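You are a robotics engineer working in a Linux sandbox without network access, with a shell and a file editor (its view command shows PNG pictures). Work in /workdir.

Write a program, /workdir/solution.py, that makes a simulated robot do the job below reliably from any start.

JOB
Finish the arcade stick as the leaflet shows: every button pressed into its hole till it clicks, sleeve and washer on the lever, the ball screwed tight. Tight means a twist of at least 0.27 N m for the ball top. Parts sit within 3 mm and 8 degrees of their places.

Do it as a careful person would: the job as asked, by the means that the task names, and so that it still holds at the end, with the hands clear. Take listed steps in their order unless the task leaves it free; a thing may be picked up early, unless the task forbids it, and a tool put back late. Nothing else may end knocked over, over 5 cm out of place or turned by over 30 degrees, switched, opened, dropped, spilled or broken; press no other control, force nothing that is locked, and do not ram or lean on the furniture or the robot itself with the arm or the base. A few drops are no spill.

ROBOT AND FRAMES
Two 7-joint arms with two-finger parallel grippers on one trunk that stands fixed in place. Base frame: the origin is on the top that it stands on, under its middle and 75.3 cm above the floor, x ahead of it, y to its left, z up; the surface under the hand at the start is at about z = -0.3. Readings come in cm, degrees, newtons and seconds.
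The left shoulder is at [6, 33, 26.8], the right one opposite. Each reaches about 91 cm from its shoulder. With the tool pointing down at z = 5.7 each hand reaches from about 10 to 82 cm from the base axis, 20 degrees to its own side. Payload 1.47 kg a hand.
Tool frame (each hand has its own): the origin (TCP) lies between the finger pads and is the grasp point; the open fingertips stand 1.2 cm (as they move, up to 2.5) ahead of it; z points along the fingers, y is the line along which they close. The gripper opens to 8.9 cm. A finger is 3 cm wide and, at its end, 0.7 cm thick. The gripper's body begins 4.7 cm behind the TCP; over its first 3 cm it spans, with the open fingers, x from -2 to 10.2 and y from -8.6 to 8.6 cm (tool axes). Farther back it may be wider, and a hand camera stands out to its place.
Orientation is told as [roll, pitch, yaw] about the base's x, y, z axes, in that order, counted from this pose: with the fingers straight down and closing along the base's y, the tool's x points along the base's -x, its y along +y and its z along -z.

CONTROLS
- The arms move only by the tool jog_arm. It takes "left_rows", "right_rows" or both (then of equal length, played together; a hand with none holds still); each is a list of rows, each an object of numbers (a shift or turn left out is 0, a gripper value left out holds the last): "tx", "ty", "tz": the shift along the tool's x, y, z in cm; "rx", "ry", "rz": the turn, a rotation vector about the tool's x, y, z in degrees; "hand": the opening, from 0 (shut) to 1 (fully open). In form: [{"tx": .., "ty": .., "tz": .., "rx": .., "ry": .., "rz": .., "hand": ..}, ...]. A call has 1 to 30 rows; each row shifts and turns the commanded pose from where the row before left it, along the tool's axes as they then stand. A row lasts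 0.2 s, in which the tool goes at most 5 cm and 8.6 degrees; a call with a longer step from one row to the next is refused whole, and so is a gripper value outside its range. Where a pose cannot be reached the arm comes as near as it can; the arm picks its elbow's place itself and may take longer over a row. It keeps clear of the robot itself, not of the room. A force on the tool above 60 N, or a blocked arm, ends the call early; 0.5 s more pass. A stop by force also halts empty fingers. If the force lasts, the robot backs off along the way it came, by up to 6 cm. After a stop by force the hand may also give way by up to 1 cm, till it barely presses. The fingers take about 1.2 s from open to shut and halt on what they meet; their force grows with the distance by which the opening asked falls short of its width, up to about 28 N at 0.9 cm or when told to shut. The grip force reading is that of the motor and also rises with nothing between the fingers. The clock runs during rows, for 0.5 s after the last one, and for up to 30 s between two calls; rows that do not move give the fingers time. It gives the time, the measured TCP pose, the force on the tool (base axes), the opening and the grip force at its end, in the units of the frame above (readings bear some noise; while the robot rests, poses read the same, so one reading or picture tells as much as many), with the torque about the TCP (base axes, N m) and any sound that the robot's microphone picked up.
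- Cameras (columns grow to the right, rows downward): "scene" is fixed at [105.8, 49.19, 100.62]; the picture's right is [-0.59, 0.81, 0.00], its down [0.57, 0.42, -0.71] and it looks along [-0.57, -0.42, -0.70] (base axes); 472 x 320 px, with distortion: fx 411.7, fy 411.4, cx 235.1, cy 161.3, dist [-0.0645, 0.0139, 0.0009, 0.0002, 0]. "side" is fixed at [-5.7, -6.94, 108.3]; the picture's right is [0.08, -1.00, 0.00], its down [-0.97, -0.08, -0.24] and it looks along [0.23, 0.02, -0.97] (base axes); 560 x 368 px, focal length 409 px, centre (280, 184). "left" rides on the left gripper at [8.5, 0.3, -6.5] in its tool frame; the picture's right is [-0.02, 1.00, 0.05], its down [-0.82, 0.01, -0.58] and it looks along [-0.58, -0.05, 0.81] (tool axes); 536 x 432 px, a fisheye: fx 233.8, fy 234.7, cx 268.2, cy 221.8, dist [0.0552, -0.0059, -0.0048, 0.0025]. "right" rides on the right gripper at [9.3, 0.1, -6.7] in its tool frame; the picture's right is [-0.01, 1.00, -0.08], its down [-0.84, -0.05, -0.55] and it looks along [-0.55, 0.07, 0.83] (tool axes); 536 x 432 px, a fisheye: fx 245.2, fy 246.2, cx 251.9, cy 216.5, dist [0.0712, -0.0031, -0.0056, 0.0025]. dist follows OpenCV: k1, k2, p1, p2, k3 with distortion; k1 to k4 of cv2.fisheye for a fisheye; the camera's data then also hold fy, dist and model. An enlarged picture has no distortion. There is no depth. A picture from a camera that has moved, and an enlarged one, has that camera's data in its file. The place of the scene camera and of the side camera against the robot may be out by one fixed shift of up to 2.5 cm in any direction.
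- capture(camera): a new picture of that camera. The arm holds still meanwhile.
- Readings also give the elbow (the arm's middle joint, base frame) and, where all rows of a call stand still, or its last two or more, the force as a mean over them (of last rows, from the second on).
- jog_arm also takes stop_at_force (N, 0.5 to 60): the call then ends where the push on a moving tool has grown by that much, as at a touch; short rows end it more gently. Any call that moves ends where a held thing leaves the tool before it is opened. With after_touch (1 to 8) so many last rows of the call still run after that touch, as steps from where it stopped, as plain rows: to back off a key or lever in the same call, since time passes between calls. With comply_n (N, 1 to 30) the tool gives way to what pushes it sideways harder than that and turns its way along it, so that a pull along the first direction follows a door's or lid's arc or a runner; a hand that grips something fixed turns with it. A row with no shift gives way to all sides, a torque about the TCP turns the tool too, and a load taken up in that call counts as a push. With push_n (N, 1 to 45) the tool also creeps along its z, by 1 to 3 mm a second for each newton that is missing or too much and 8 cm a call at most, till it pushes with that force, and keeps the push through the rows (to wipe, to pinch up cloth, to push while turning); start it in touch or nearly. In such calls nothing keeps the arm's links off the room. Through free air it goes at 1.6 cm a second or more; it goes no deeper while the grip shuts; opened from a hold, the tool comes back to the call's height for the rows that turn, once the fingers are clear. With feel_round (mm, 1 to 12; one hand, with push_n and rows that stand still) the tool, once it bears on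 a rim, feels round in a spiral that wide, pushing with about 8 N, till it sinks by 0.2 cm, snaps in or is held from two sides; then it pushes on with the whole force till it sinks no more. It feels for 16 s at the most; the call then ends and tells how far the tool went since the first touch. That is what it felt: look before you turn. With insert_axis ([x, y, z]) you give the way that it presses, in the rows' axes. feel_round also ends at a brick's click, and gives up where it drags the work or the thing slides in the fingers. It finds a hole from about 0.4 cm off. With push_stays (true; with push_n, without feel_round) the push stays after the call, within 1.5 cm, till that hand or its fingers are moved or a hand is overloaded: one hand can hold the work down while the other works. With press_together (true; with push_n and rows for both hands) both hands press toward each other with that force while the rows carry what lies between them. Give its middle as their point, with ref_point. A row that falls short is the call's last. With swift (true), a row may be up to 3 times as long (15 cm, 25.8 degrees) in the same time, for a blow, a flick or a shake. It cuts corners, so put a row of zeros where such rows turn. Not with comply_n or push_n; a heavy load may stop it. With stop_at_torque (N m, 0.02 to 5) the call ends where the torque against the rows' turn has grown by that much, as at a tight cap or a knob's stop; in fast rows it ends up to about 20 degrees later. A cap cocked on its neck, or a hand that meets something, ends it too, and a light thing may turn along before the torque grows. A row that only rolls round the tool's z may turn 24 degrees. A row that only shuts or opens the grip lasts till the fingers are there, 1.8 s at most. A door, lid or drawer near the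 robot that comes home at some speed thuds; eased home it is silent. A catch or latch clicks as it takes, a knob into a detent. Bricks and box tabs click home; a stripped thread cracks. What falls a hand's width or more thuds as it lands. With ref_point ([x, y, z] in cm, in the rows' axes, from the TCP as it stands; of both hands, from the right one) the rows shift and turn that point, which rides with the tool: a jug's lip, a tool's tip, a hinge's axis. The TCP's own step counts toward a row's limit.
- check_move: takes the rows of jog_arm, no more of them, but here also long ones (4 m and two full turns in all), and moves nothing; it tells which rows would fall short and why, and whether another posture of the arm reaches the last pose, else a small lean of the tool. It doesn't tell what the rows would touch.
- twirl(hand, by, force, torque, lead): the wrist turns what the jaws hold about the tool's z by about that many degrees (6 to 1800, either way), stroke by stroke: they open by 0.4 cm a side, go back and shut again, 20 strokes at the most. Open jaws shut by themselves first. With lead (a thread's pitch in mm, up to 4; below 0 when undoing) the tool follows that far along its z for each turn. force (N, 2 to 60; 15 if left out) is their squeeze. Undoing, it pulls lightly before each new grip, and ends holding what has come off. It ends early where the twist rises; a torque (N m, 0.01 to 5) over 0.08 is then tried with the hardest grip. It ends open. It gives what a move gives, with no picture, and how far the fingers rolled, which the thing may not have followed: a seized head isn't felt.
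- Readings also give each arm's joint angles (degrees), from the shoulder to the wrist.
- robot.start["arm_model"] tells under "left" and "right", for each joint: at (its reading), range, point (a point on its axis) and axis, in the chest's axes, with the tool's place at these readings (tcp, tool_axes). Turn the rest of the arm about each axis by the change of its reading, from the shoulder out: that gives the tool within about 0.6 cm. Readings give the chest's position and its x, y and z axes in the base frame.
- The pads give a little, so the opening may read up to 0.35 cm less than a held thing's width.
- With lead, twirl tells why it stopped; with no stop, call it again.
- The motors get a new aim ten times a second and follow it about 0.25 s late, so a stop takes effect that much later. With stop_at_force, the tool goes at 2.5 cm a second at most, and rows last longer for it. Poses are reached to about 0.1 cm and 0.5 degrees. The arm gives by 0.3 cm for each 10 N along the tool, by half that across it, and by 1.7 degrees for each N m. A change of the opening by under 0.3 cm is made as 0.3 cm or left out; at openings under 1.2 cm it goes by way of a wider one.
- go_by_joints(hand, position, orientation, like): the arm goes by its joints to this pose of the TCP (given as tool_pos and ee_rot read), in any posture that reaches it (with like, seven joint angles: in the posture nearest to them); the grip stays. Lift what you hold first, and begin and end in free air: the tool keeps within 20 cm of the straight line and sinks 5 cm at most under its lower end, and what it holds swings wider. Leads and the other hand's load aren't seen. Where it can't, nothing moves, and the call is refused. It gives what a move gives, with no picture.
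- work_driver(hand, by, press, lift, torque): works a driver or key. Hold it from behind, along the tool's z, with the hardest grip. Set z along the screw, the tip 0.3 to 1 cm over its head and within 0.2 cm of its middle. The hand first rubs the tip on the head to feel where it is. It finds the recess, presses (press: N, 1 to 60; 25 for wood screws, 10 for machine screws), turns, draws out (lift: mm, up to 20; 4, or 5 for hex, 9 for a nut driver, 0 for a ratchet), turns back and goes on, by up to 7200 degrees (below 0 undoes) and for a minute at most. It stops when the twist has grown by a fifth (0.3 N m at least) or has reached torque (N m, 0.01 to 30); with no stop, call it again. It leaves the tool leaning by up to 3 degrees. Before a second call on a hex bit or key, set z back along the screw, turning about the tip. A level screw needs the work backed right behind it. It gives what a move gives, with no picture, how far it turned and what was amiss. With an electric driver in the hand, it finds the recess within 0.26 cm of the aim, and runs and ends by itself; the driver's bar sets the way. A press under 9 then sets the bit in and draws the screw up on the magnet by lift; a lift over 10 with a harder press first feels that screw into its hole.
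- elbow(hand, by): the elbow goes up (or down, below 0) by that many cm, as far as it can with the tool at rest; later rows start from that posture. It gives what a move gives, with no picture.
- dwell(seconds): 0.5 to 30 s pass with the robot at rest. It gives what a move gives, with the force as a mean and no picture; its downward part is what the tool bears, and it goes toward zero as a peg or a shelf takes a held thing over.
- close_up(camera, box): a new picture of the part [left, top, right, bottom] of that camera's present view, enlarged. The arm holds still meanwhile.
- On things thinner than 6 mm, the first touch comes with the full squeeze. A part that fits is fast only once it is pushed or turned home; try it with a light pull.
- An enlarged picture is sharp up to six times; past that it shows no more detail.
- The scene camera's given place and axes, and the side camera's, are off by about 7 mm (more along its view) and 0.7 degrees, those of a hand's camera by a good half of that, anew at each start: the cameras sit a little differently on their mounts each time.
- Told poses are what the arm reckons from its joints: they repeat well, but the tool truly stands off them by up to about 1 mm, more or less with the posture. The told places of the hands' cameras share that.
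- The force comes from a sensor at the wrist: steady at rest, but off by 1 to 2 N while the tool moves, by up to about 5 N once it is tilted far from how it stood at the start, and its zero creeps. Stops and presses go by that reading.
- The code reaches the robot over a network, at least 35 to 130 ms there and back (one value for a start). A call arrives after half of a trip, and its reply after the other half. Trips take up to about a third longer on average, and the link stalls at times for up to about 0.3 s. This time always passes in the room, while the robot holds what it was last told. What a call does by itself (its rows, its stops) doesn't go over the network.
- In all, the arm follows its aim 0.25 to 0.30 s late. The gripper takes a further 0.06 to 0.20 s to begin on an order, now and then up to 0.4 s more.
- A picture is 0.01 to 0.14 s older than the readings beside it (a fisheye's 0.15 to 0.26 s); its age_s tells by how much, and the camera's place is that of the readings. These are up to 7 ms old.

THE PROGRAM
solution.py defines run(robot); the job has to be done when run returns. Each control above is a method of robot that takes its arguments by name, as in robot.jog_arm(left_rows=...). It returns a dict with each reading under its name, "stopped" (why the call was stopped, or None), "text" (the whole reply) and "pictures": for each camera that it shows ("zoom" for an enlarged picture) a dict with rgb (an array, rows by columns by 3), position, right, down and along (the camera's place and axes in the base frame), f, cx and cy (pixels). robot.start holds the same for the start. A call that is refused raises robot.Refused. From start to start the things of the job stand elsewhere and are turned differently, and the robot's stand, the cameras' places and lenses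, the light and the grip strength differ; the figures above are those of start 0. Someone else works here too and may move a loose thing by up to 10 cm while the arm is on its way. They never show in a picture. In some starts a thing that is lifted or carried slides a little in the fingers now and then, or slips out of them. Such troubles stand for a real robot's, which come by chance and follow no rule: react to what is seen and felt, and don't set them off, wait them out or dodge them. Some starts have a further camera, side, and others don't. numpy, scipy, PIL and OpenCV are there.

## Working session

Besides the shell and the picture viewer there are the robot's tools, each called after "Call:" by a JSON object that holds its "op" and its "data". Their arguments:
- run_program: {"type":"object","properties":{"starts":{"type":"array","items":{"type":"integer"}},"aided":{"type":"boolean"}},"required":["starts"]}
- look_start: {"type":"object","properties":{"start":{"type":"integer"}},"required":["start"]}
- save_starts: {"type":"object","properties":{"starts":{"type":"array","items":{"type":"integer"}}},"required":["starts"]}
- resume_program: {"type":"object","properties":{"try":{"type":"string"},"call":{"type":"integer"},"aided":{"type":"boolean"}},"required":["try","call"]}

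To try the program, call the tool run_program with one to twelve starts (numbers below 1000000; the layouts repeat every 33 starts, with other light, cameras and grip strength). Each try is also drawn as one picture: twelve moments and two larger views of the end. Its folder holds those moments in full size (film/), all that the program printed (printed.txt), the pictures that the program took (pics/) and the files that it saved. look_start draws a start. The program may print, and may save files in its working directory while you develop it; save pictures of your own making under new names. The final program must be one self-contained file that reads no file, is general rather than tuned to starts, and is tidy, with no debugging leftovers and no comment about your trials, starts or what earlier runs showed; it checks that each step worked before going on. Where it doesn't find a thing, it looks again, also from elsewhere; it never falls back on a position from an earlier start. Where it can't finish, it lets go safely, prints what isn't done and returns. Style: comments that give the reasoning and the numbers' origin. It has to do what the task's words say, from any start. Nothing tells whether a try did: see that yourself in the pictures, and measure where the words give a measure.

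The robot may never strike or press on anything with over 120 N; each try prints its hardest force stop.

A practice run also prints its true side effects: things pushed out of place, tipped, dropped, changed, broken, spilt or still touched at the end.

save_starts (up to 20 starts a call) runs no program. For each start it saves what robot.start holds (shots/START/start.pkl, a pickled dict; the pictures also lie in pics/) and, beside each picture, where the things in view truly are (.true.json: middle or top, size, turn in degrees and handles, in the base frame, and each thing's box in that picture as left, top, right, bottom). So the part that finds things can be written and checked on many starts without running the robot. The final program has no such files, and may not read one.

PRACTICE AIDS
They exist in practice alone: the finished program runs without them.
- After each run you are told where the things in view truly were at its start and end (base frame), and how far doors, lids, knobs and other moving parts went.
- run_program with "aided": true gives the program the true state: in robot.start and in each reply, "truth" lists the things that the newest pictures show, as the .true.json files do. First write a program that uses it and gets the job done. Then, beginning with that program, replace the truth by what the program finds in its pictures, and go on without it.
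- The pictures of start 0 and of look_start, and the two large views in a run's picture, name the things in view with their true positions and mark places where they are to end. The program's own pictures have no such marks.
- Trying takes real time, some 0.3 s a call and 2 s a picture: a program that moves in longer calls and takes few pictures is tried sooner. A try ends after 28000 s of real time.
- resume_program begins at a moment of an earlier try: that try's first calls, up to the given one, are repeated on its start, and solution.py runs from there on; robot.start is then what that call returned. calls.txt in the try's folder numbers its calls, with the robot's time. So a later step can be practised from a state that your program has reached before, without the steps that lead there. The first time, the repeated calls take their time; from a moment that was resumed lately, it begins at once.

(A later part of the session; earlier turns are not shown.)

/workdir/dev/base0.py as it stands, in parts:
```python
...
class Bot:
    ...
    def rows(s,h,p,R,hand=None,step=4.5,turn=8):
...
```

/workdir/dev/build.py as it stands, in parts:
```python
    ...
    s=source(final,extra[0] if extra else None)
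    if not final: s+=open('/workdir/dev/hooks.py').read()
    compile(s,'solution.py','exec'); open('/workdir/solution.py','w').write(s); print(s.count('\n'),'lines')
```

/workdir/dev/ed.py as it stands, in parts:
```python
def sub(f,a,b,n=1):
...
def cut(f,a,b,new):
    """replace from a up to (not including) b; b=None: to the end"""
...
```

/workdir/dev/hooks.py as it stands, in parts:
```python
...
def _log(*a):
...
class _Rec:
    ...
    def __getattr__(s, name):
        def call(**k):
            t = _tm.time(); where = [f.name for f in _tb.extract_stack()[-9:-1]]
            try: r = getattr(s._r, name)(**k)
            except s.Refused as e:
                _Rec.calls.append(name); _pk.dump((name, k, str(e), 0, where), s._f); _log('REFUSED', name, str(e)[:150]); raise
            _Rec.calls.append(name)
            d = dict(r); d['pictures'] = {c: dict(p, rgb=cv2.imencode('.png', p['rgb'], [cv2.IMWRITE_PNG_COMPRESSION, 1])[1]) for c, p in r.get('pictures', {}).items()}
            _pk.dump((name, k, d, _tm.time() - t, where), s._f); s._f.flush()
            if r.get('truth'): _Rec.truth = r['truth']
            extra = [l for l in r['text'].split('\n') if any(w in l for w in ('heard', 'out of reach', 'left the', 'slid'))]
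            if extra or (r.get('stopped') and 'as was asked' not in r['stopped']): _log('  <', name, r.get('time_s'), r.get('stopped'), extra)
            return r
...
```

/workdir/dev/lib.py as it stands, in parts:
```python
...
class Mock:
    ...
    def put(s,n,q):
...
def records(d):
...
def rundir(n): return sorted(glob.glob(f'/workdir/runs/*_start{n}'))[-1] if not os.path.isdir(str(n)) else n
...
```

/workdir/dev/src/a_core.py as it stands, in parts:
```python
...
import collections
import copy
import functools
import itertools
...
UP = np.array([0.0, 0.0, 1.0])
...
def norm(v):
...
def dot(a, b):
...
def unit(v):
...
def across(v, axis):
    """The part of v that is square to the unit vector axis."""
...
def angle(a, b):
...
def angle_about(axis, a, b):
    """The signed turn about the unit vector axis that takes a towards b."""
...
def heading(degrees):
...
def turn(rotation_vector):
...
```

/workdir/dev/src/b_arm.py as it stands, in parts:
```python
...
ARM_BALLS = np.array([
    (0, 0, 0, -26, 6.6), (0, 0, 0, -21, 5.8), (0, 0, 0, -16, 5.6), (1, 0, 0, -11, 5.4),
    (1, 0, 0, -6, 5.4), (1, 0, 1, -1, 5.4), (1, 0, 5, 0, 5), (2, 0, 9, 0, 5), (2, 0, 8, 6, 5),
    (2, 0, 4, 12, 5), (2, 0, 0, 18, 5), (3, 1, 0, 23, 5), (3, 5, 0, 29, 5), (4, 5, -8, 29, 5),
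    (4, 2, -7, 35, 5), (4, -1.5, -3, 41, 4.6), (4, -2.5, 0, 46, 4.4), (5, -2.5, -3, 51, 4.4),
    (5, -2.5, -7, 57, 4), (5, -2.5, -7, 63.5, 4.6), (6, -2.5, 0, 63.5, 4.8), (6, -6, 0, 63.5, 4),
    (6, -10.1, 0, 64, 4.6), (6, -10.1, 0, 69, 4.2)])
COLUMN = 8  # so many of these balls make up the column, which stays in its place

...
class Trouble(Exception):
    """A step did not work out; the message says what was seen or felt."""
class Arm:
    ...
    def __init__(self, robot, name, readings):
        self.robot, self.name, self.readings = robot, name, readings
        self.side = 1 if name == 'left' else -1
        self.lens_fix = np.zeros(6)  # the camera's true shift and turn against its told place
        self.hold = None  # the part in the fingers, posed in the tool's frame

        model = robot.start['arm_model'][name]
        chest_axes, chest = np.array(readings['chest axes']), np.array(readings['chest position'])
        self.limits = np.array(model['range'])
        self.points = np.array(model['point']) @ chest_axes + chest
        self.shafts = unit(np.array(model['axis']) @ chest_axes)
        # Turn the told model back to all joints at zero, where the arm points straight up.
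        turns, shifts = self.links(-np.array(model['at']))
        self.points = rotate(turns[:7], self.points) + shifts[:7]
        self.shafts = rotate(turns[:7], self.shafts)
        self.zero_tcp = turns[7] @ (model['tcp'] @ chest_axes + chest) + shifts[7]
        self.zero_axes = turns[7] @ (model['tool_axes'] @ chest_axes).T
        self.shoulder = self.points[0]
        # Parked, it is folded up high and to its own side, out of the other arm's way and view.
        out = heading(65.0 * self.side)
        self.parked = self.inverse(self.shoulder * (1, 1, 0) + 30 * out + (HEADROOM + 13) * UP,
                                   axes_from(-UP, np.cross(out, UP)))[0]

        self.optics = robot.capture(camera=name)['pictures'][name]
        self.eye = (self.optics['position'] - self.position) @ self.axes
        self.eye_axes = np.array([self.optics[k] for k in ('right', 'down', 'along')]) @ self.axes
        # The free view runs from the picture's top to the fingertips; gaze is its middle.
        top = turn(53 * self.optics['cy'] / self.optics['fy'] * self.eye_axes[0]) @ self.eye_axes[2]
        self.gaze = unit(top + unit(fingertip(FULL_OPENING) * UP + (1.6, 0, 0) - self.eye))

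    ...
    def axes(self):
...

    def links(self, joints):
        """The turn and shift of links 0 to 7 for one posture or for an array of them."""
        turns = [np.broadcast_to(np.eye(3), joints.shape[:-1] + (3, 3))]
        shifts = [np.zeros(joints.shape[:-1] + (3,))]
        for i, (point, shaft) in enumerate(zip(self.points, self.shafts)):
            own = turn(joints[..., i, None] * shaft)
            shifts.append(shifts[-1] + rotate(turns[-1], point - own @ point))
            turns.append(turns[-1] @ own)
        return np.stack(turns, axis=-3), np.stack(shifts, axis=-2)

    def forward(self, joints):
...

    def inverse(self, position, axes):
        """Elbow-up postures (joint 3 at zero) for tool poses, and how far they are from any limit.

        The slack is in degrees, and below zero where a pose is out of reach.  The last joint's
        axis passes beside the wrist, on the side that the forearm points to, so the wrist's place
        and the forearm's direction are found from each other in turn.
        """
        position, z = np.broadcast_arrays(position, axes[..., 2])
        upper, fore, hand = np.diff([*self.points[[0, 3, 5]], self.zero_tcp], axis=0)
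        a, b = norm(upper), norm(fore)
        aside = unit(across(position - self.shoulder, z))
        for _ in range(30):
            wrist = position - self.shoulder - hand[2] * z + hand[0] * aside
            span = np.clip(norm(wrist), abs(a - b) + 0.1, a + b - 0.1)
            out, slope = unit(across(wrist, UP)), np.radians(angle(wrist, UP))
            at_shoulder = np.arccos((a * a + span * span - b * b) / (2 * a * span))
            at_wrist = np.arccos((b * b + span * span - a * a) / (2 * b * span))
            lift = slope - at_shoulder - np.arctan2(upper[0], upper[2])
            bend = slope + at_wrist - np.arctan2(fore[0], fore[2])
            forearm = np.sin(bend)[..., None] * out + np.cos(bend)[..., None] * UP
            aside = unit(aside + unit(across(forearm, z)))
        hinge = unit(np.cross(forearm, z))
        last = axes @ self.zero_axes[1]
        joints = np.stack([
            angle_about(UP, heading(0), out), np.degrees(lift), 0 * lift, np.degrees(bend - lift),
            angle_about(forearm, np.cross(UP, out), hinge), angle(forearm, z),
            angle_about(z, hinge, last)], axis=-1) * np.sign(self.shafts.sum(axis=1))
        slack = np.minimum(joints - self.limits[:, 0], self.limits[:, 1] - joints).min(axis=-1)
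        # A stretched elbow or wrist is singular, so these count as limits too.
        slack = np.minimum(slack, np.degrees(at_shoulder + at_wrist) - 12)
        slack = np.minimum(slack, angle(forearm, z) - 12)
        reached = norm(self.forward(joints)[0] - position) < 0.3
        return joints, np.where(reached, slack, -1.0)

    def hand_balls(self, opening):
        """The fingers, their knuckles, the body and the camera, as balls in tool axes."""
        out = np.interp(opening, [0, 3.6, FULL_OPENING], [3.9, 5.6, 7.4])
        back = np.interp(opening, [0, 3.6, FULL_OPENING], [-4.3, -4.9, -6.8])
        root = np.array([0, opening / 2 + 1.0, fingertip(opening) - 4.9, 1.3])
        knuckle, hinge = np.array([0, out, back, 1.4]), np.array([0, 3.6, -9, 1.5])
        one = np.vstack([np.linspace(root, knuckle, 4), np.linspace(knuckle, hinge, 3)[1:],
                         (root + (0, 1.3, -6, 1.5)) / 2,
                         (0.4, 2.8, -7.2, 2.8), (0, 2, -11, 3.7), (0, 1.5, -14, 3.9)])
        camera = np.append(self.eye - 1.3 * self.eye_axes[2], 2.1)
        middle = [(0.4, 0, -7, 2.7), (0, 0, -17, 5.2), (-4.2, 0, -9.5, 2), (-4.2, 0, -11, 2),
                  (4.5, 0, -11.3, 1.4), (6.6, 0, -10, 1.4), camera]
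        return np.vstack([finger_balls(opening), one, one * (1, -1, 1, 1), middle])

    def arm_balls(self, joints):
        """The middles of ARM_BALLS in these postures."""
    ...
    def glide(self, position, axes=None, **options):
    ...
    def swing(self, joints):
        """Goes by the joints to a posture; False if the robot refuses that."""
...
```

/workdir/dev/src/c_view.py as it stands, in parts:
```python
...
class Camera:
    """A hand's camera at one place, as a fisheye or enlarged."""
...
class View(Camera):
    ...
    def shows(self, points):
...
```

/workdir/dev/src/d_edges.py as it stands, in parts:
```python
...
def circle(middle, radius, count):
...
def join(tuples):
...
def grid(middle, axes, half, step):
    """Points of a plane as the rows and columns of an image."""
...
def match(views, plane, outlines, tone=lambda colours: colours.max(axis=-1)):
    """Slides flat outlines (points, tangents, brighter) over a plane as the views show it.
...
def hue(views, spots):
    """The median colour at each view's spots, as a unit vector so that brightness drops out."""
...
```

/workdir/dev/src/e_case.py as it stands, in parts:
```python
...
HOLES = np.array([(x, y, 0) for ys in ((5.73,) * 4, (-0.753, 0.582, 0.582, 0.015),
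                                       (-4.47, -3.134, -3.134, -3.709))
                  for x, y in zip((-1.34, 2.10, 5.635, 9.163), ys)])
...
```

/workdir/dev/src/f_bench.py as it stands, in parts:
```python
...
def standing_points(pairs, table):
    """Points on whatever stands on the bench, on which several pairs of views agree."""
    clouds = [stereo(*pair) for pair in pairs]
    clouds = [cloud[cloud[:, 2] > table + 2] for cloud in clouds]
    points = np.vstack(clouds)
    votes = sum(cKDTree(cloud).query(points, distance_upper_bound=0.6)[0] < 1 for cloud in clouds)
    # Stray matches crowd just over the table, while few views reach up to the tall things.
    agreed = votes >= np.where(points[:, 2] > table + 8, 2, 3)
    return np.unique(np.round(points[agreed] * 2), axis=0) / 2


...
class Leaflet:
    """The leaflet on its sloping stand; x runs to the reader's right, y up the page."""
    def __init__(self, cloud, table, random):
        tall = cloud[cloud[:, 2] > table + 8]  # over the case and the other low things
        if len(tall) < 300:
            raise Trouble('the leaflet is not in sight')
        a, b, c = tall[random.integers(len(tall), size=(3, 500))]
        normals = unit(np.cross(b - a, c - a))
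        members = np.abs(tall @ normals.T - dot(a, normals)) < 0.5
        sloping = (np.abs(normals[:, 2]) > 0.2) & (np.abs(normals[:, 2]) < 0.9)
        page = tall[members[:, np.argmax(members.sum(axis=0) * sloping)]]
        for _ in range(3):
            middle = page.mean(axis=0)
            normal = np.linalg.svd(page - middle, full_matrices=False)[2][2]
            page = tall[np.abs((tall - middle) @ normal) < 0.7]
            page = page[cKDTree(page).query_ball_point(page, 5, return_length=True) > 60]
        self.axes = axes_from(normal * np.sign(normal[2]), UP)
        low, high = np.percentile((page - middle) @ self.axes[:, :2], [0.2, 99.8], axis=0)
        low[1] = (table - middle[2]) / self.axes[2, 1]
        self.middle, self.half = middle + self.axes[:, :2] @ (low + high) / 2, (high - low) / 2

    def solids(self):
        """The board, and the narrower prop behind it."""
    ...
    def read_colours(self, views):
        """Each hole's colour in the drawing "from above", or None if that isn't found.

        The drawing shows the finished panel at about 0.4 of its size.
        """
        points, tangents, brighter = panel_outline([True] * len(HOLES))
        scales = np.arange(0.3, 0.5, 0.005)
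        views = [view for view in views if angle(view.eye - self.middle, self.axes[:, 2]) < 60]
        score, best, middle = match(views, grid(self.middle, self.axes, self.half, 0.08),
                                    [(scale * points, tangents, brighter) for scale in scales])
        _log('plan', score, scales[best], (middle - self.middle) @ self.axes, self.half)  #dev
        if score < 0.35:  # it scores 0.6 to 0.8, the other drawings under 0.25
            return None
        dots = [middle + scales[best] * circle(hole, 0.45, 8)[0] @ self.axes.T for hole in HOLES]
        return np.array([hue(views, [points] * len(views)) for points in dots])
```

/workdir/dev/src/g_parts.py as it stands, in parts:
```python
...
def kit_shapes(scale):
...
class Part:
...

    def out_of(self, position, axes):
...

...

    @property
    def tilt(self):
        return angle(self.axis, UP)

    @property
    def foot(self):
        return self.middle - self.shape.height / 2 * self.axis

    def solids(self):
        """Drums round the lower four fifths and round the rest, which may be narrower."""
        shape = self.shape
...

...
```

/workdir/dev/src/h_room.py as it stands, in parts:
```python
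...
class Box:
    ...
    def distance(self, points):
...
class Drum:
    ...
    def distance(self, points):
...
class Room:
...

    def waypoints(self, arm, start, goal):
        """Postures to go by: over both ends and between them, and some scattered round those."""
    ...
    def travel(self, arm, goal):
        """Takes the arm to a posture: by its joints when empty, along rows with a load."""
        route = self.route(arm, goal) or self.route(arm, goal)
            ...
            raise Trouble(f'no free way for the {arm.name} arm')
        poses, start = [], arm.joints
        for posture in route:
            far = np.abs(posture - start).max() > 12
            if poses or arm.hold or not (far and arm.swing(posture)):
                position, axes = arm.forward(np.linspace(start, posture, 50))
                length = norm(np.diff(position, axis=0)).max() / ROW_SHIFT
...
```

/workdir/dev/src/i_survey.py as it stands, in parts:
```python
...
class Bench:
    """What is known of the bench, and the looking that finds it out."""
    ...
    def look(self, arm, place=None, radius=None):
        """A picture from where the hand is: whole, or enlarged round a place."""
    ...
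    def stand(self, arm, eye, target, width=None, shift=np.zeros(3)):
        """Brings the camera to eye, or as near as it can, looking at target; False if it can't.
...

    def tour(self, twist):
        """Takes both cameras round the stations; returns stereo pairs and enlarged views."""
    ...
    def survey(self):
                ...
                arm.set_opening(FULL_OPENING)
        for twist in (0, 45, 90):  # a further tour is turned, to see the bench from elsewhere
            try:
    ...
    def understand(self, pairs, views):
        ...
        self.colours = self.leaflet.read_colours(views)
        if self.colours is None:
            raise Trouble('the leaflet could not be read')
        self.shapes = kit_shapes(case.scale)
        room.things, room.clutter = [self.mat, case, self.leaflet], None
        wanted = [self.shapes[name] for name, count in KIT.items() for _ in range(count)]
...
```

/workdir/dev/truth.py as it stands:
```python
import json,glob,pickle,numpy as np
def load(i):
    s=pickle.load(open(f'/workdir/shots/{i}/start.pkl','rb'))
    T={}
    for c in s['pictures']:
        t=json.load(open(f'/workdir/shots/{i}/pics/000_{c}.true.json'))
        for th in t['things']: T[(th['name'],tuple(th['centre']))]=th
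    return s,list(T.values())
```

View /workdir/dev/m.png

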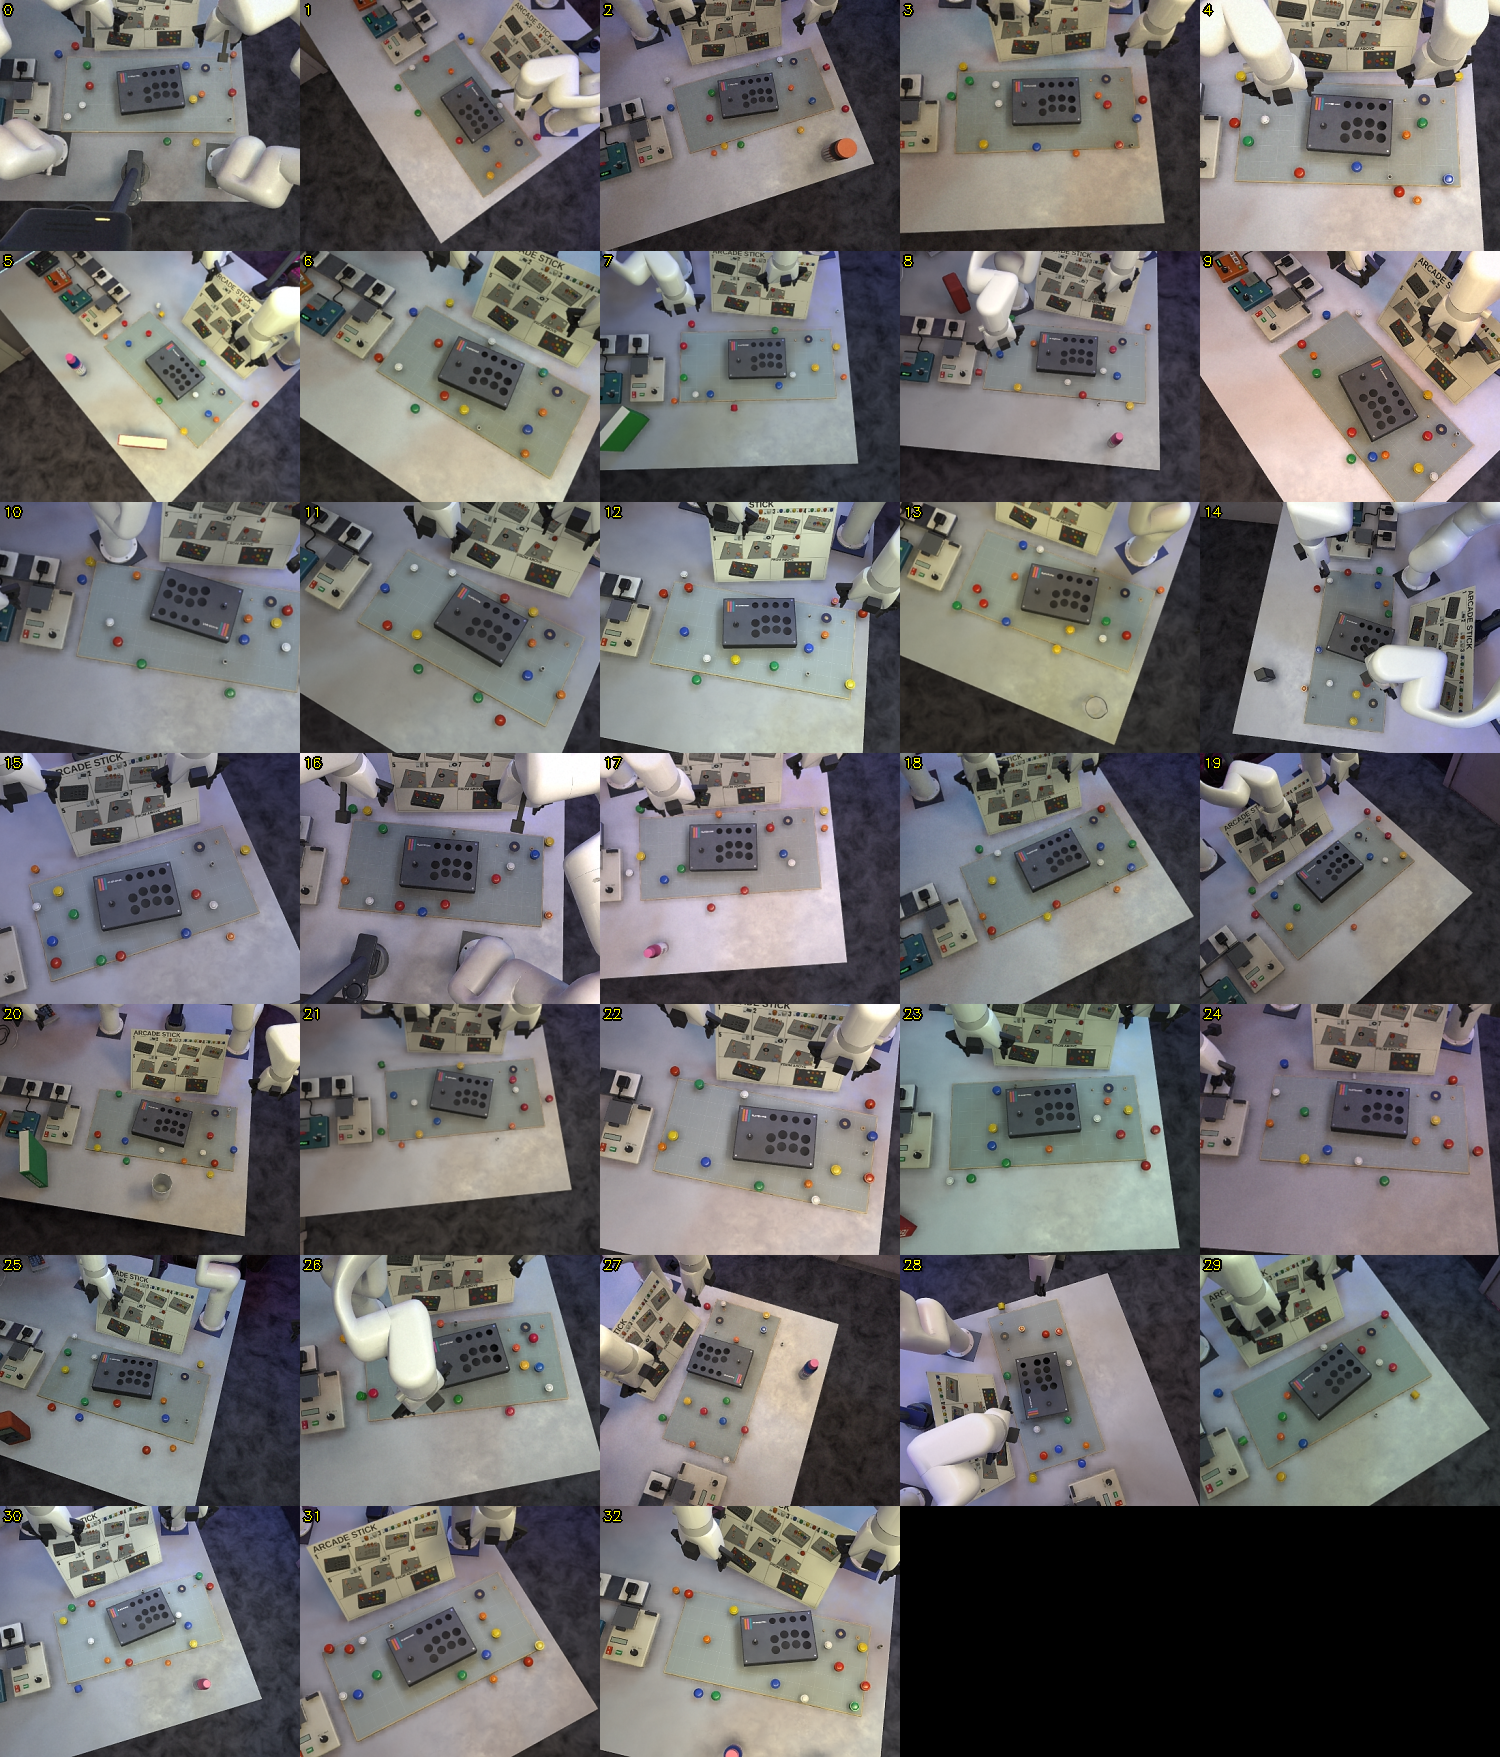

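```bash
cd /workdir/dev; python3 - <<'E'
from lib import *
for n in (36,44):
    s,R=records(rundir(n)); last={h:np.array(s[h+'_joint angles']) for h in('left','right')}; o=[];dr=[]
    for i,l in enumerate(R,1):
        if isinstance(l[2],str) or l[0] in('capture','close_up'): continue
        h=l[1].get('hand') or ('left' if 'left_rows' in l[1] else 'right'); q=np.array(l[2][h+'_joint angles'])
        if l[0]=='go_by_joints': o.append(np.r_[i,last[h][:3],l[1]['like'][:3],q[:3]])
        else: dr.append((abs(q[2]-last[h][2]),i,l[4][-4:-2],last[h][:4],q[:4]))
        last[h]=q
    o=np.array(o); e=np.abs(o[:,7]-o[:,4]); print(len(o),np.percentile(e,[50,80,95])); print(o[np.argsort(-e)[:7]].round())
    for d in sorted(dr,key=lambda d:-d[0])[:3]+[d for d in sorted(dr,key=lambda d:-d[0]) if 'follow' not in d[2][1:] or 'glide' in d[2]][:5]: print(d)
print(s['arm_model']['left']['range'])
print(np.array([[load(i)[0][h+'_joint angles'][0] for i in range(33)] for h in('left','right')]).round().astype(int))
E
```

```text
36 [0.96 1.62 4.34]
[[ 26.  50.  -9.  -2.   1.  -7.   0.   7.  -7.  -5.]
 [476.  39.  31.  -5.   8.  -3.   0.  12.  -3.  -5.]
 [ 93.  30. -23.   3.   5.  11.   0.  10.  11.  -5.]
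 [496.  30.  32.   6.   1.  14.  -0.   5.  14.  -4.]
 [ 12. -66. -31.   1.  58.  -5.   0.  55.  -5.   3.]
 [119.   9. -22.  -3.  23.  15.   0.  21.  15.   3.]
 [107.  14.  -1.  -2.  14. -10.  -0.  12. -10.   2.]]
(np.float64(48.6), 407, ['travel', 'follow'], array([58.6, 53.5,  3. , 61.4]), array([ 72.5,  23.6, -45.6, 111.9]))
(np.float64(20.1), 326, ['travel', 'follow'], array([ -6.6,  21.1,   0. , 113.9]), array([  1.5,  13.5,  20.1, 119.4]))
(np.float64(18.9), 511, ['run', 'install'], array([29.7, 33.2,  6.9, 92.4]), array([15. , 36.6, 25.8, 91. ]))
(np.float64(18.9), 511, ['run', 'install'], array([29.7, 33.2,  6.9, 92.4]), array([15. , 36.6, 25.8, 91. ]))
(np.float64(9.3), 513, ['run', 'install'], array([19. , 35.6, 20.6, 91.5]), array([26. , 34.1, 11.3, 92.1]))
(np.float64(5.199999999999999), 512, ['run', 'install'], array([15. , 36.6, 25.8, 91. ]), array([19. , 35.6, 20.6, 91.5]))
(np.float64(4.9), 16, ['glide', 'follow'], array([55.1, -4.9,  2.6, 95. ]), array([ 50.2,  -9.1,  -2.3, 100.1]))
(np.float64(4.7), 298, ['glide', 'follow'], array([52.8, 53.8,  3. , 59.8]), array([55.5, 54.9, -1.7, 57.5]))
51 [1.2  2.65 5.48]
[[210. -66. -31.   1.   6.   3.   0.  -4.   3.  10.]
 [ 10.  24.  15.   0.  61.  -4.   0.  52.  -4.   9.]
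 [ 91.  30. -23.   3.   6.   7.   0.  12.   7.  -6.]
 [ 24.  46.  -9.   4.   2.  -4.   0.   8.  -4.  -5.]
 [355.  18.   7.  10.  17.   4.  -0.  13.   4.   5.]
 [196. -28. -21.   4.  -1.  -1.   0.  -5.  -1.   4.]
 [173.  27. -35.   4.  46. -66.   0.  42. -66.   1.]]
(np.float64(26.0), 615, ['run', 'install'], array([38.6, 29.7, -0.6, 98.9]), array([16.7, 32.6, 25.4, 98.1]))
(np.float64(18.099999999999998), 464, ['travel', 'follow'], array([  4.5,  13.4,   1.3, 125.9]), array([21.2, 36.4, 19.4, 86.6]))
(np.float64(14.0), 542, ['travel', 'follow'], array([14.7, 54.4,  2. , 60.1]), array([  5.9,  21.1,  16. , 108.3]))
(np.float64(26.0), 615, ['run', 'install'], array([38.6, 29.7, -0.6, 98.9]), array([16.7, 32.6, 25.4, 98.1]))
(np.float64(7.199999999999999), 177, ['glide', 'follow'], array([ 42.3, -66.2,   1.4, 139.8]), array([ 42.6, -53.7,   8.6, 135.2]))
(np.float64(5.3), 200, ['glide', 'follow'], array([-5. , -1. ,  4.1, 94.3]), array([-9.8, -0.7, -1.2, 93.2]))
(np.float64(5.2), 14, ['glide', 'follow'], array([51.5, -3.9,  8.9, 95.8]), array([ 46.5,  -8.7,   3.7, 101.6]))
(np.float64(5.2), 163, ['glide', 'follow'], array([ 26.7, -22.5,  -1.6, 110.8]), array([ 26.7, -35. ,   3.6, 120. ]))
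[[-175.0, 175.0], [-116.0, 118.0], [-175.0, 175.0], [-3.0, 181.0], [-175.0, 175.0], [-95.0, 178.0], [-175.0, 175.0]]
[[ 38   4  76  59  47  95  73  37  42  58  25  39  94 -71  36  58  35  45  49  92 -70  94  72 -44  56 -12  38  48 -29  48  58  54  35]
 [ 64   4  59  36  66  42  90  78 -61  60 -82  45  35  33 -67  57  62  52  40  44 -34  54  66  27 -75  37 -62  45  46  53  36 -30  26]]
```

```bash
cd /workdir/dev; python3 - <<'E'
from ed import *
# --- arm: joint 1 range
cut('b','        # Parked, it is folded','\n        self.optics','''        # Joint 1 swings the shoulder's housing about, and the leaflet may stand within its sweep.
        # So it keeps to this range, which is widened once the leaflet has been seen.
        self.sweep = self.joints[[0, 0]]
''')
sub('b','''    def links(self''','''    @property
    def parked(self):
        """The posture that is folded up high and to its own side, out of the other arm's way."""
        first = np.clip(-65, *self.sweep)
        return np.array([first, -20, -65 - first, 55, 0, 130, 0])

    def links(self''')
cut('b','    def inverse(','    def hand_balls','''    def inverse(self, position, axes):
        """Elbow-up postures for tool poses, and how far they are from any limit.

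        Joint 3 is at zero unless joint 1 would leave its sweep.  The slack is in degrees, and
        below zero where a pose is out of reach.  The last joint's axis passes beside the wrist, on
        the side that the forearm points to, so the wrist's place and the forearm's direction are
        found from each other in turn.
        """
        def swung(radians, start, towards):
            return np.cos(radians)[..., None] * start + np.sin(radians)[..., None] * towards

        position, z = np.broadcast_arrays(position, axes[..., 2])
        upper, fore, hand = np.diff([*self.points[[0, 3, 5]], self.zero_tcp], axis=0)
        a, b, signs = norm(upper), norm(fore), np.sign(self.shafts.sum(axis=1))
        aside = unit(across(position - self.shoulder, z))
        for _ in range(25):
            wrist = position - self.shoulder - hand[2] * z + hand[0] * aside
            span = np.clip(norm(wrist), abs(a - b) + 0.1, a + b - 0.1)
            at_shoulder = np.arccos((a * a + span * span - b * b) / (2 * a * span))
            at_wrist = np.arccos((b * b + span * span - a * a) / (2 * b * span))
            off_axis = at_shoulder + np.arctan2(upper[0], upper[2])  # of the wrist, from joint 3
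            bend = off_axis + at_wrist - np.arctan2(fore[0], fore[2])
            first = np.clip(signs[0] * angle_about(UP, heading(0), wrist), *self.sweep) * signs[0]
            out, left = heading(first), heading(first + 90)
            third = np.arcsin(np.clip(dot(wrist, left) / (span * np.sin(off_axis)), -1, 1))
            lift = (np.arctan2(dot(wrist, out), wrist[..., 2])
                    - np.arctan2(np.sin(off_axis) * np.cos(third), np.cos(off_axis)))
            along, ahead = swung(lift, UP, out), swung(third, swung(lift, out, -UP), left)
            forearm = swung(bend, along, ahead)
            aside = unit(aside + unit(across(forearm, z)))
        hinge = unit(np.cross(forearm, z))
        joints = signs * np.stack([
            first, *np.degrees([lift, third, bend]),
            angle_about(forearm, np.cross(along, ahead), hinge), angle(forearm, z),
            angle_about(z, hinge, axes @ self.zero_axes[1])], axis=-1)
        slack = np.minimum(joints - self.limits[:, 0], self.limits[:, 1] - joints).min(axis=-1)
        # A stretched elbow or wrist is singular, so these count as limits too.
        slack = np.min([slack, np.degrees(at_shoulder + at_wrist) - 12, angle(forearm, z) - 12,
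                        80 - np.abs(joints[..., 2])], axis=0)
        reached = norm(self.forward(joints)[0] - position) < 0.3
        return joints, np.where(reached, slack, -1.0)

''')
sub('b','(2, 0, 9, 0, 5), (2, 0, 8, 6, 5)','(2, 0, 8, 0, 5), (2, 0, 7, 6, 5)')
sub('b','COLUMN = 8  # so many of these balls make up the column, which stays in its place','COLUMN = 9  # so many of these balls make up the column and the shoulder\'s housing')
sub('h','''    def waypoints(''','''    def free_shoulders(self, leaflet):
        """Lets each joint 1 turn as far as it can without the housing meeting the leaflet."""
        for arm in self.arms:
            firsts = np.arange(-120, 121, 2.0)
            balls = arm.arm_balls(firsts[:, None] * np.eye(7)[0])[:, COLUMN - 3:COLUMN]
            gaps = (leaflet.solids()[0].distance(balls) - ARM_BALLS[COLUMN - 3:COLUMN, 4]).min(axis=1)
            # Where it can't get past, it stays 1 cm away.
            barred, now = firsts[(gaps < 1) & (gaps.min() < -0.3)], arm.joints[0]
            arm.sweep = firsts[[0, -1]]
            if len(barred) and now > firsts[gaps.argmin()]:
                arm.sweep[0] = barred.max()
            elif len(barred):
                arm.sweep[1] = barred.min()
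            _log('sweep', arm.name, now, arm.sweep, gaps.min(), firsts[gaps.argmin()])  #dev

    def waypoints(''')
sub('h','''            far = np.abs(posture - start).max() > 12
            if poses or arm.hold or not (far and arm.swing(posture)):
''','''            far = np.abs(posture - start).max() > 12
            if poses or by_rows or not (far and arm.swing(posture)):
''')
sub('h','''        poses, start = [], arm.joints
''','''        poses, start = [], arm.joints
        # Rows are gentler with a load, but in them joint 1 may stray by 25 degrees.
        by_rows = arm.hold and np.abs(np.vstack([start, *route])[:, :1] - arm.sweep).min() > 25
''')
sub('h','"""Takes the arm to a posture: by its joints when empty, along rows with a load."""','"""Takes the arm to a posture, by its joints or along rows."""')
# --- survey
sub('i','''    def tour(self''','''    def glance(self):
        """Looks for the leaflet from where the hands get with their shoulders still."""
        for play, x, ahead in ((0, 40, -20), (0, 25, 25), (20, 45, -10), (40, 45, 10)):
            eye, pairs = np.array([x, 0, 58.0]), []
            for arm in self.arms:
                arm.sweep = arm.sweep + (-play, play)
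            for arm in sorted(self.arms, key=lambda arm: abs(arm.joints[0] - 45)):
                shifts = 6 * np.array([heading(-45.0 * arm.side), heading(45.0 * arm.side)])
                if not pairs and self.stand(arm, eye, eye + (ahead, 0, -48), 90, shifts[0]):
                    views, first = [self.look(arm)], arm.position
                    for shift in shifts:
                        arm.glide(first + shift)
                        views.append(self.look(arm))
                    pairs = list(itertools.combinations(views, 2))
            with contextlib.suppress(Trouble):
                return Leaflet(standing_points(pairs, 0), 0, self.room.random)
        raise Trouble('the leaflet is not in sight')

    def tour(self''')
sub('a','import copy\n','import contextlib\nimport copy\n')
sub('f','''    points = np.vstack(clouds)
''','''    points = np.vstack([np.zeros((0, 3)), *clouds])
''')
sub('f','''        self.middle, self.half = middle + self.axes[:, :2] @ (low + high) / 2, (high - low) / 2
''','''        self.middle, self.half = middle + self.axes[:, :2] @ (low + high) / 2, (high - low) / 2
        _log('leaflet', len(tall), len(page), self.middle, self.half, self.axes[:, 2])  #dev
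''')
cut('f','        views = [view for view in views if angle(view.eye - self.middle',None,'''        page = grid(self.middle, self.axes, self.half, 0.1)
        views = [view for view in views if angle(view.eye - self.middle, self.axes[:, 2]) < 60]
        for view in sorted(views, key=lambda view: -view.shows(page[:100:8, ::8]).sum())[:12]:
            score, best, middle = match([view], page, [(scale * points, tangents, brighter) for scale in scales])
            _log('plan', score, scales[best], (middle - self.middle) @ self.axes)  #dev
            dots = np.array([middle + scales[best] * circle(hole, 0.45, 8)[0] @ self.axes.T for hole in HOLES])
            if score > 0.55 and view.shows(dots).all():  # it scores 0.8, the other drawings under 0.3
                return np.array([hue([view], [points]) for points in dots])
        raise Trouble('the leaflet could not be read')
''')
sub('f',', or None if that isn\'t found.','.')
sub('i','''        if self.colours is None:
            raise Trouble('the leaflet could not be read')
''','')
sub('i','''        for twist in (0, 45, 90):''','''        self.room.free_shoulders(self.glance())
        for twist in (0, 45, 90):''')
sub('i','''        self.shapes = kit_shapes(case.scale)
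''','''        self.shapes, self.far_views = kit_shapes(case.scale), of_case
        room.free_shoulders(self.leaflet)
''')
s=open('hooks.py').read()
s=s.replace("""[l for l in r['text'].split('\\n') if any(w in l for w in ('heard', 'out of reach', 'left the', 'slid'))]""","""[l for l in r['text'].split('\\n') if name not in ('capture', 'close_up') and not l.startswith(('left_', 'right_', 'chest', 'time_s', 'stopped', 'left joints', 'right joints', 'fingers', 'strokes')) and l != 'heard: snap']""")
s=s.replace("r.get('stopped'), extra)","(r.get('stopped') or '')[:120], extra)")
open('hooks.py','w').write(s)
E
cat > t_mock.py <<'E'
from lib import *
import lib
class Stop(Exception): pass
def sp(*a): raise Stop
lib.standing_points=sp
for i in range(33):
    m=Mock(i); b=Bench(m); log=[]
    for a in b.arms:
        m.A[a.name].sweep=np.array([-170,170]); q=a.joints; p,R=a.position,a.axes; p[2]=max(p[2],40); j,s=a.inverse(p,R); a.readings.update(m.put(a.name,j if s>0 else q)); log.append(round(float(s)))
    b.look=lambda arm,*a: log.append((arm.name[0],Camera(arm).eye.round().tolist(),arm.joints.round().tolist()))
    for a in b.arms: a.glide=lambda *a,**k:None; a.follow=lambda *a,**k:None
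    try: b.glance()
    except Stop: pass
    except Trouble as e: log.append(e)
    print(i,*log[:3],[a.position.round().tolist() for a in b.arms if norm(a.joints-a.parked)<1],''.join(m.n))
E
python3 t_mock.py
```

```text
0 30 27 ('l', [40.0, 0.0, 58.0], [38.0, 1.0, -11.0, 71.0, 25.0, 119.0, -34.0]) [[17.0, -72.0, 48.0]] gg
1 62 62 ('r', [40.0, -0.0, 58.0], [4.0, 2.0, 26.0, 67.0, 19.0, 120.0, -34.0]) [[9.0, 65.0, 59.0]] gg
2 23 35 ('r', [40.0, -0.0, 58.0], [59.0, -0.0, -34.0, 74.0, 25.0, 116.0, -53.0]) [[18.0, 72.0, 46.0]] gg
3 12 36 ('r', [40.0, -0.0, 58.0], [36.0, 2.0, -14.0, 72.0, 29.0, 119.0, -53.0]) [[16.0, 72.0, 48.0]] gg
4 24 27 ('l', [40.0, -0.0, 58.0], [47.0, 3.0, -24.0, 69.0, 27.0, 120.0, -53.0]) [[17.0, -72.0, 47.0]] gg
5 24 34 ('r', [40.0, -0.0, 58.0], [42.0, -1.0, -13.0, 72.0, 22.0, 117.0, -34.0]) [] g
6 29 32 ('l', [40.0, -0.0, 58.0], [73.0, -3.0, -38.0, 71.0, 18.0, 117.0, -14.0]) [[20.0, -72.0, 44.0]] gg
7 36 31 ('l', [40.0, -0.0, 58.0], [37.0, 1.0, -10.0, 70.0, 25.0, 120.0, -34.0]) [[19.0, -72.0, 46.0]] gg
8 44 30 ('l', [40.0, 0.0, 58.0], [42.0, 1.0, -14.0, 69.0, 23.0, 121.0, -34.0]) [[15.0, -53.0, 67.0]] gg
9 34 35 ('l', [40.0, 0.0, 58.0], [58.0, -2.0, -30.0, 74.0, 24.0, 116.0, -34.0]) [[16.0, -72.0, 48.0]] gg
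10 35 67 ('l', [40.0, 0.0, 58.0], [25.0, 1.0, 3.0, 68.0, 22.0, 120.0, -34.0]) [[19.0, -52.0, 66.0]] gg
11 28 25 ('r', [40.0, 0.0, 58.0], [45.0, -0.0, -21.0, 74.0, 25.0, 115.0, -54.0]) [[13.0, 70.0, 52.0]] gg
12 11 34 ('r', [40.0, -0.0, 58.0], [35.0, -1.0, -10.0, 74.0, 26.0, 119.0, -35.0]) [[21.0, 72.0, 44.0]] gg
13 67 36 ('r', [40.0, -0.0, 58.0], [33.0, 0.0, -8.0, 73.0, 26.0, 117.0, -53.0]) [[16.0, 52.0, 67.0]] gg
14 28 23 ('l', [40.0, 0.0, 58.0], [36.0, 2.0, -12.0, 71.0, 26.0, 119.0, -52.0]) [[16.0, -53.0, 67.0]] gg
15 25 35 ('r', [40.0, 0.0, 58.0], [57.0, 0.0, -35.0, 75.0, 30.0, 117.0, -53.0]) [[16.0, 72.0, 49.0]] gg
16 36 15 ('l', [40.0, -0.0, 58.0], [35.0, 1.0, -9.0, 69.0, 26.0, 121.0, -34.0]) [[16.0, -72.0, 48.0]] gg
17 19 34 ('l', [40.0, 0.0, 58.0], [45.0, 1.0, -21.0, 72.0, 26.0, 118.0, -53.0]) [[15.0, -71.0, 50.0]] gg
18 21 33 ('l', [40.0, 0.0, 58.0], [49.0, 0.0, -20.0, 70.0, 21.0, 119.0, -34.0]) [[13.0, -70.0, 52.0]] gg
19 31 34 ('r', [40.0, 0.0, 58.0], [44.0, 1.0, -20.0, 71.0, 25.0, 118.0, -54.0]) [[21.0, 72.0, 44.0]] gg
20 10 27 [[16.0, 53.0, 67.0], [10.0, -57.0, 65.0]] gg
21 29 34 ('r', [40.0, 0.0, 58.0], [54.0, 2.0, -32.0, 74.0, 30.0, 119.0, -53.0]) [[21.0, 72.0, 44.0]] gg
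22 29 27 ('r', [40.0, 0.0, 58.0], [66.0, -1.0, -39.0, 72.0, 23.0, 117.0, -35.0]) [[18.0, 72.0, 47.0]] gg
23 16 28 ('r', [40.0, 0.0, 58.0], [27.0, 0.0, 2.0, 69.0, 20.0, 119.0, -34.0]) [[12.0, 56.0, 66.0]] gg
24 25 -1 ('l', [40.0, -0.0, 58.0], [56.0, 0.0, -31.0, 73.0, 25.0, 116.0, -53.0]) [[17.0, -52.0, 67.0]] ggg
25 40 36 ('r', [40.0, -0.0, 58.0], [37.0, 4.0, -14.0, 70.0, 29.0, 120.0, -52.0]) [[9.0, 62.0, 62.0]] gg
26 37 15 ('l', [40.0, -0.0, 58.0], [38.0, -1.0, -11.0, 73.0, 26.0, 118.0, -33.0]) [[15.0, -53.0, 67.0]] gg
27 21 34 ('r', [40.0, 0.0, 58.0], [45.0, -1.0, -17.0, 72.0, 24.0, 118.0, -33.0]) [[14.0, 71.0, 51.0]] gg
28 23 44 ('r', [40.0, -0.0, 58.0], [46.0, 0.0, -20.0, 72.0, 26.0, 119.0, -34.0]) [[10.0, 58.0, 64.0]] gg
29 32 35 ('l', [40.0, -0.0, 58.0], [48.0, 5.0, -27.0, 71.0, 30.0, 117.0, -72.0]) [[15.0, -72.0, 49.0]] gg
30 26 34 ('r', [40.0, -0.0, 58.0], [36.0, 2.0, -12.0, 71.0, 25.0, 119.0, -54.0]) [[16.0, 72.0, 49.0]] gg
31 18 -1 ('l', [40.0, -0.0, 58.0], [54.0, 2.0, -30.0, 70.0, 25.0, 118.0, -53.0]) [[10.0, -58.0, 65.0]] gg
32 14 26 ('l', [40.0, -0.0, 58.0], [35.0, -1.0, -8.0, 72.0, 23.0, 118.0, -35.0]) [[11.0, -69.0, 55.0]] gg
```

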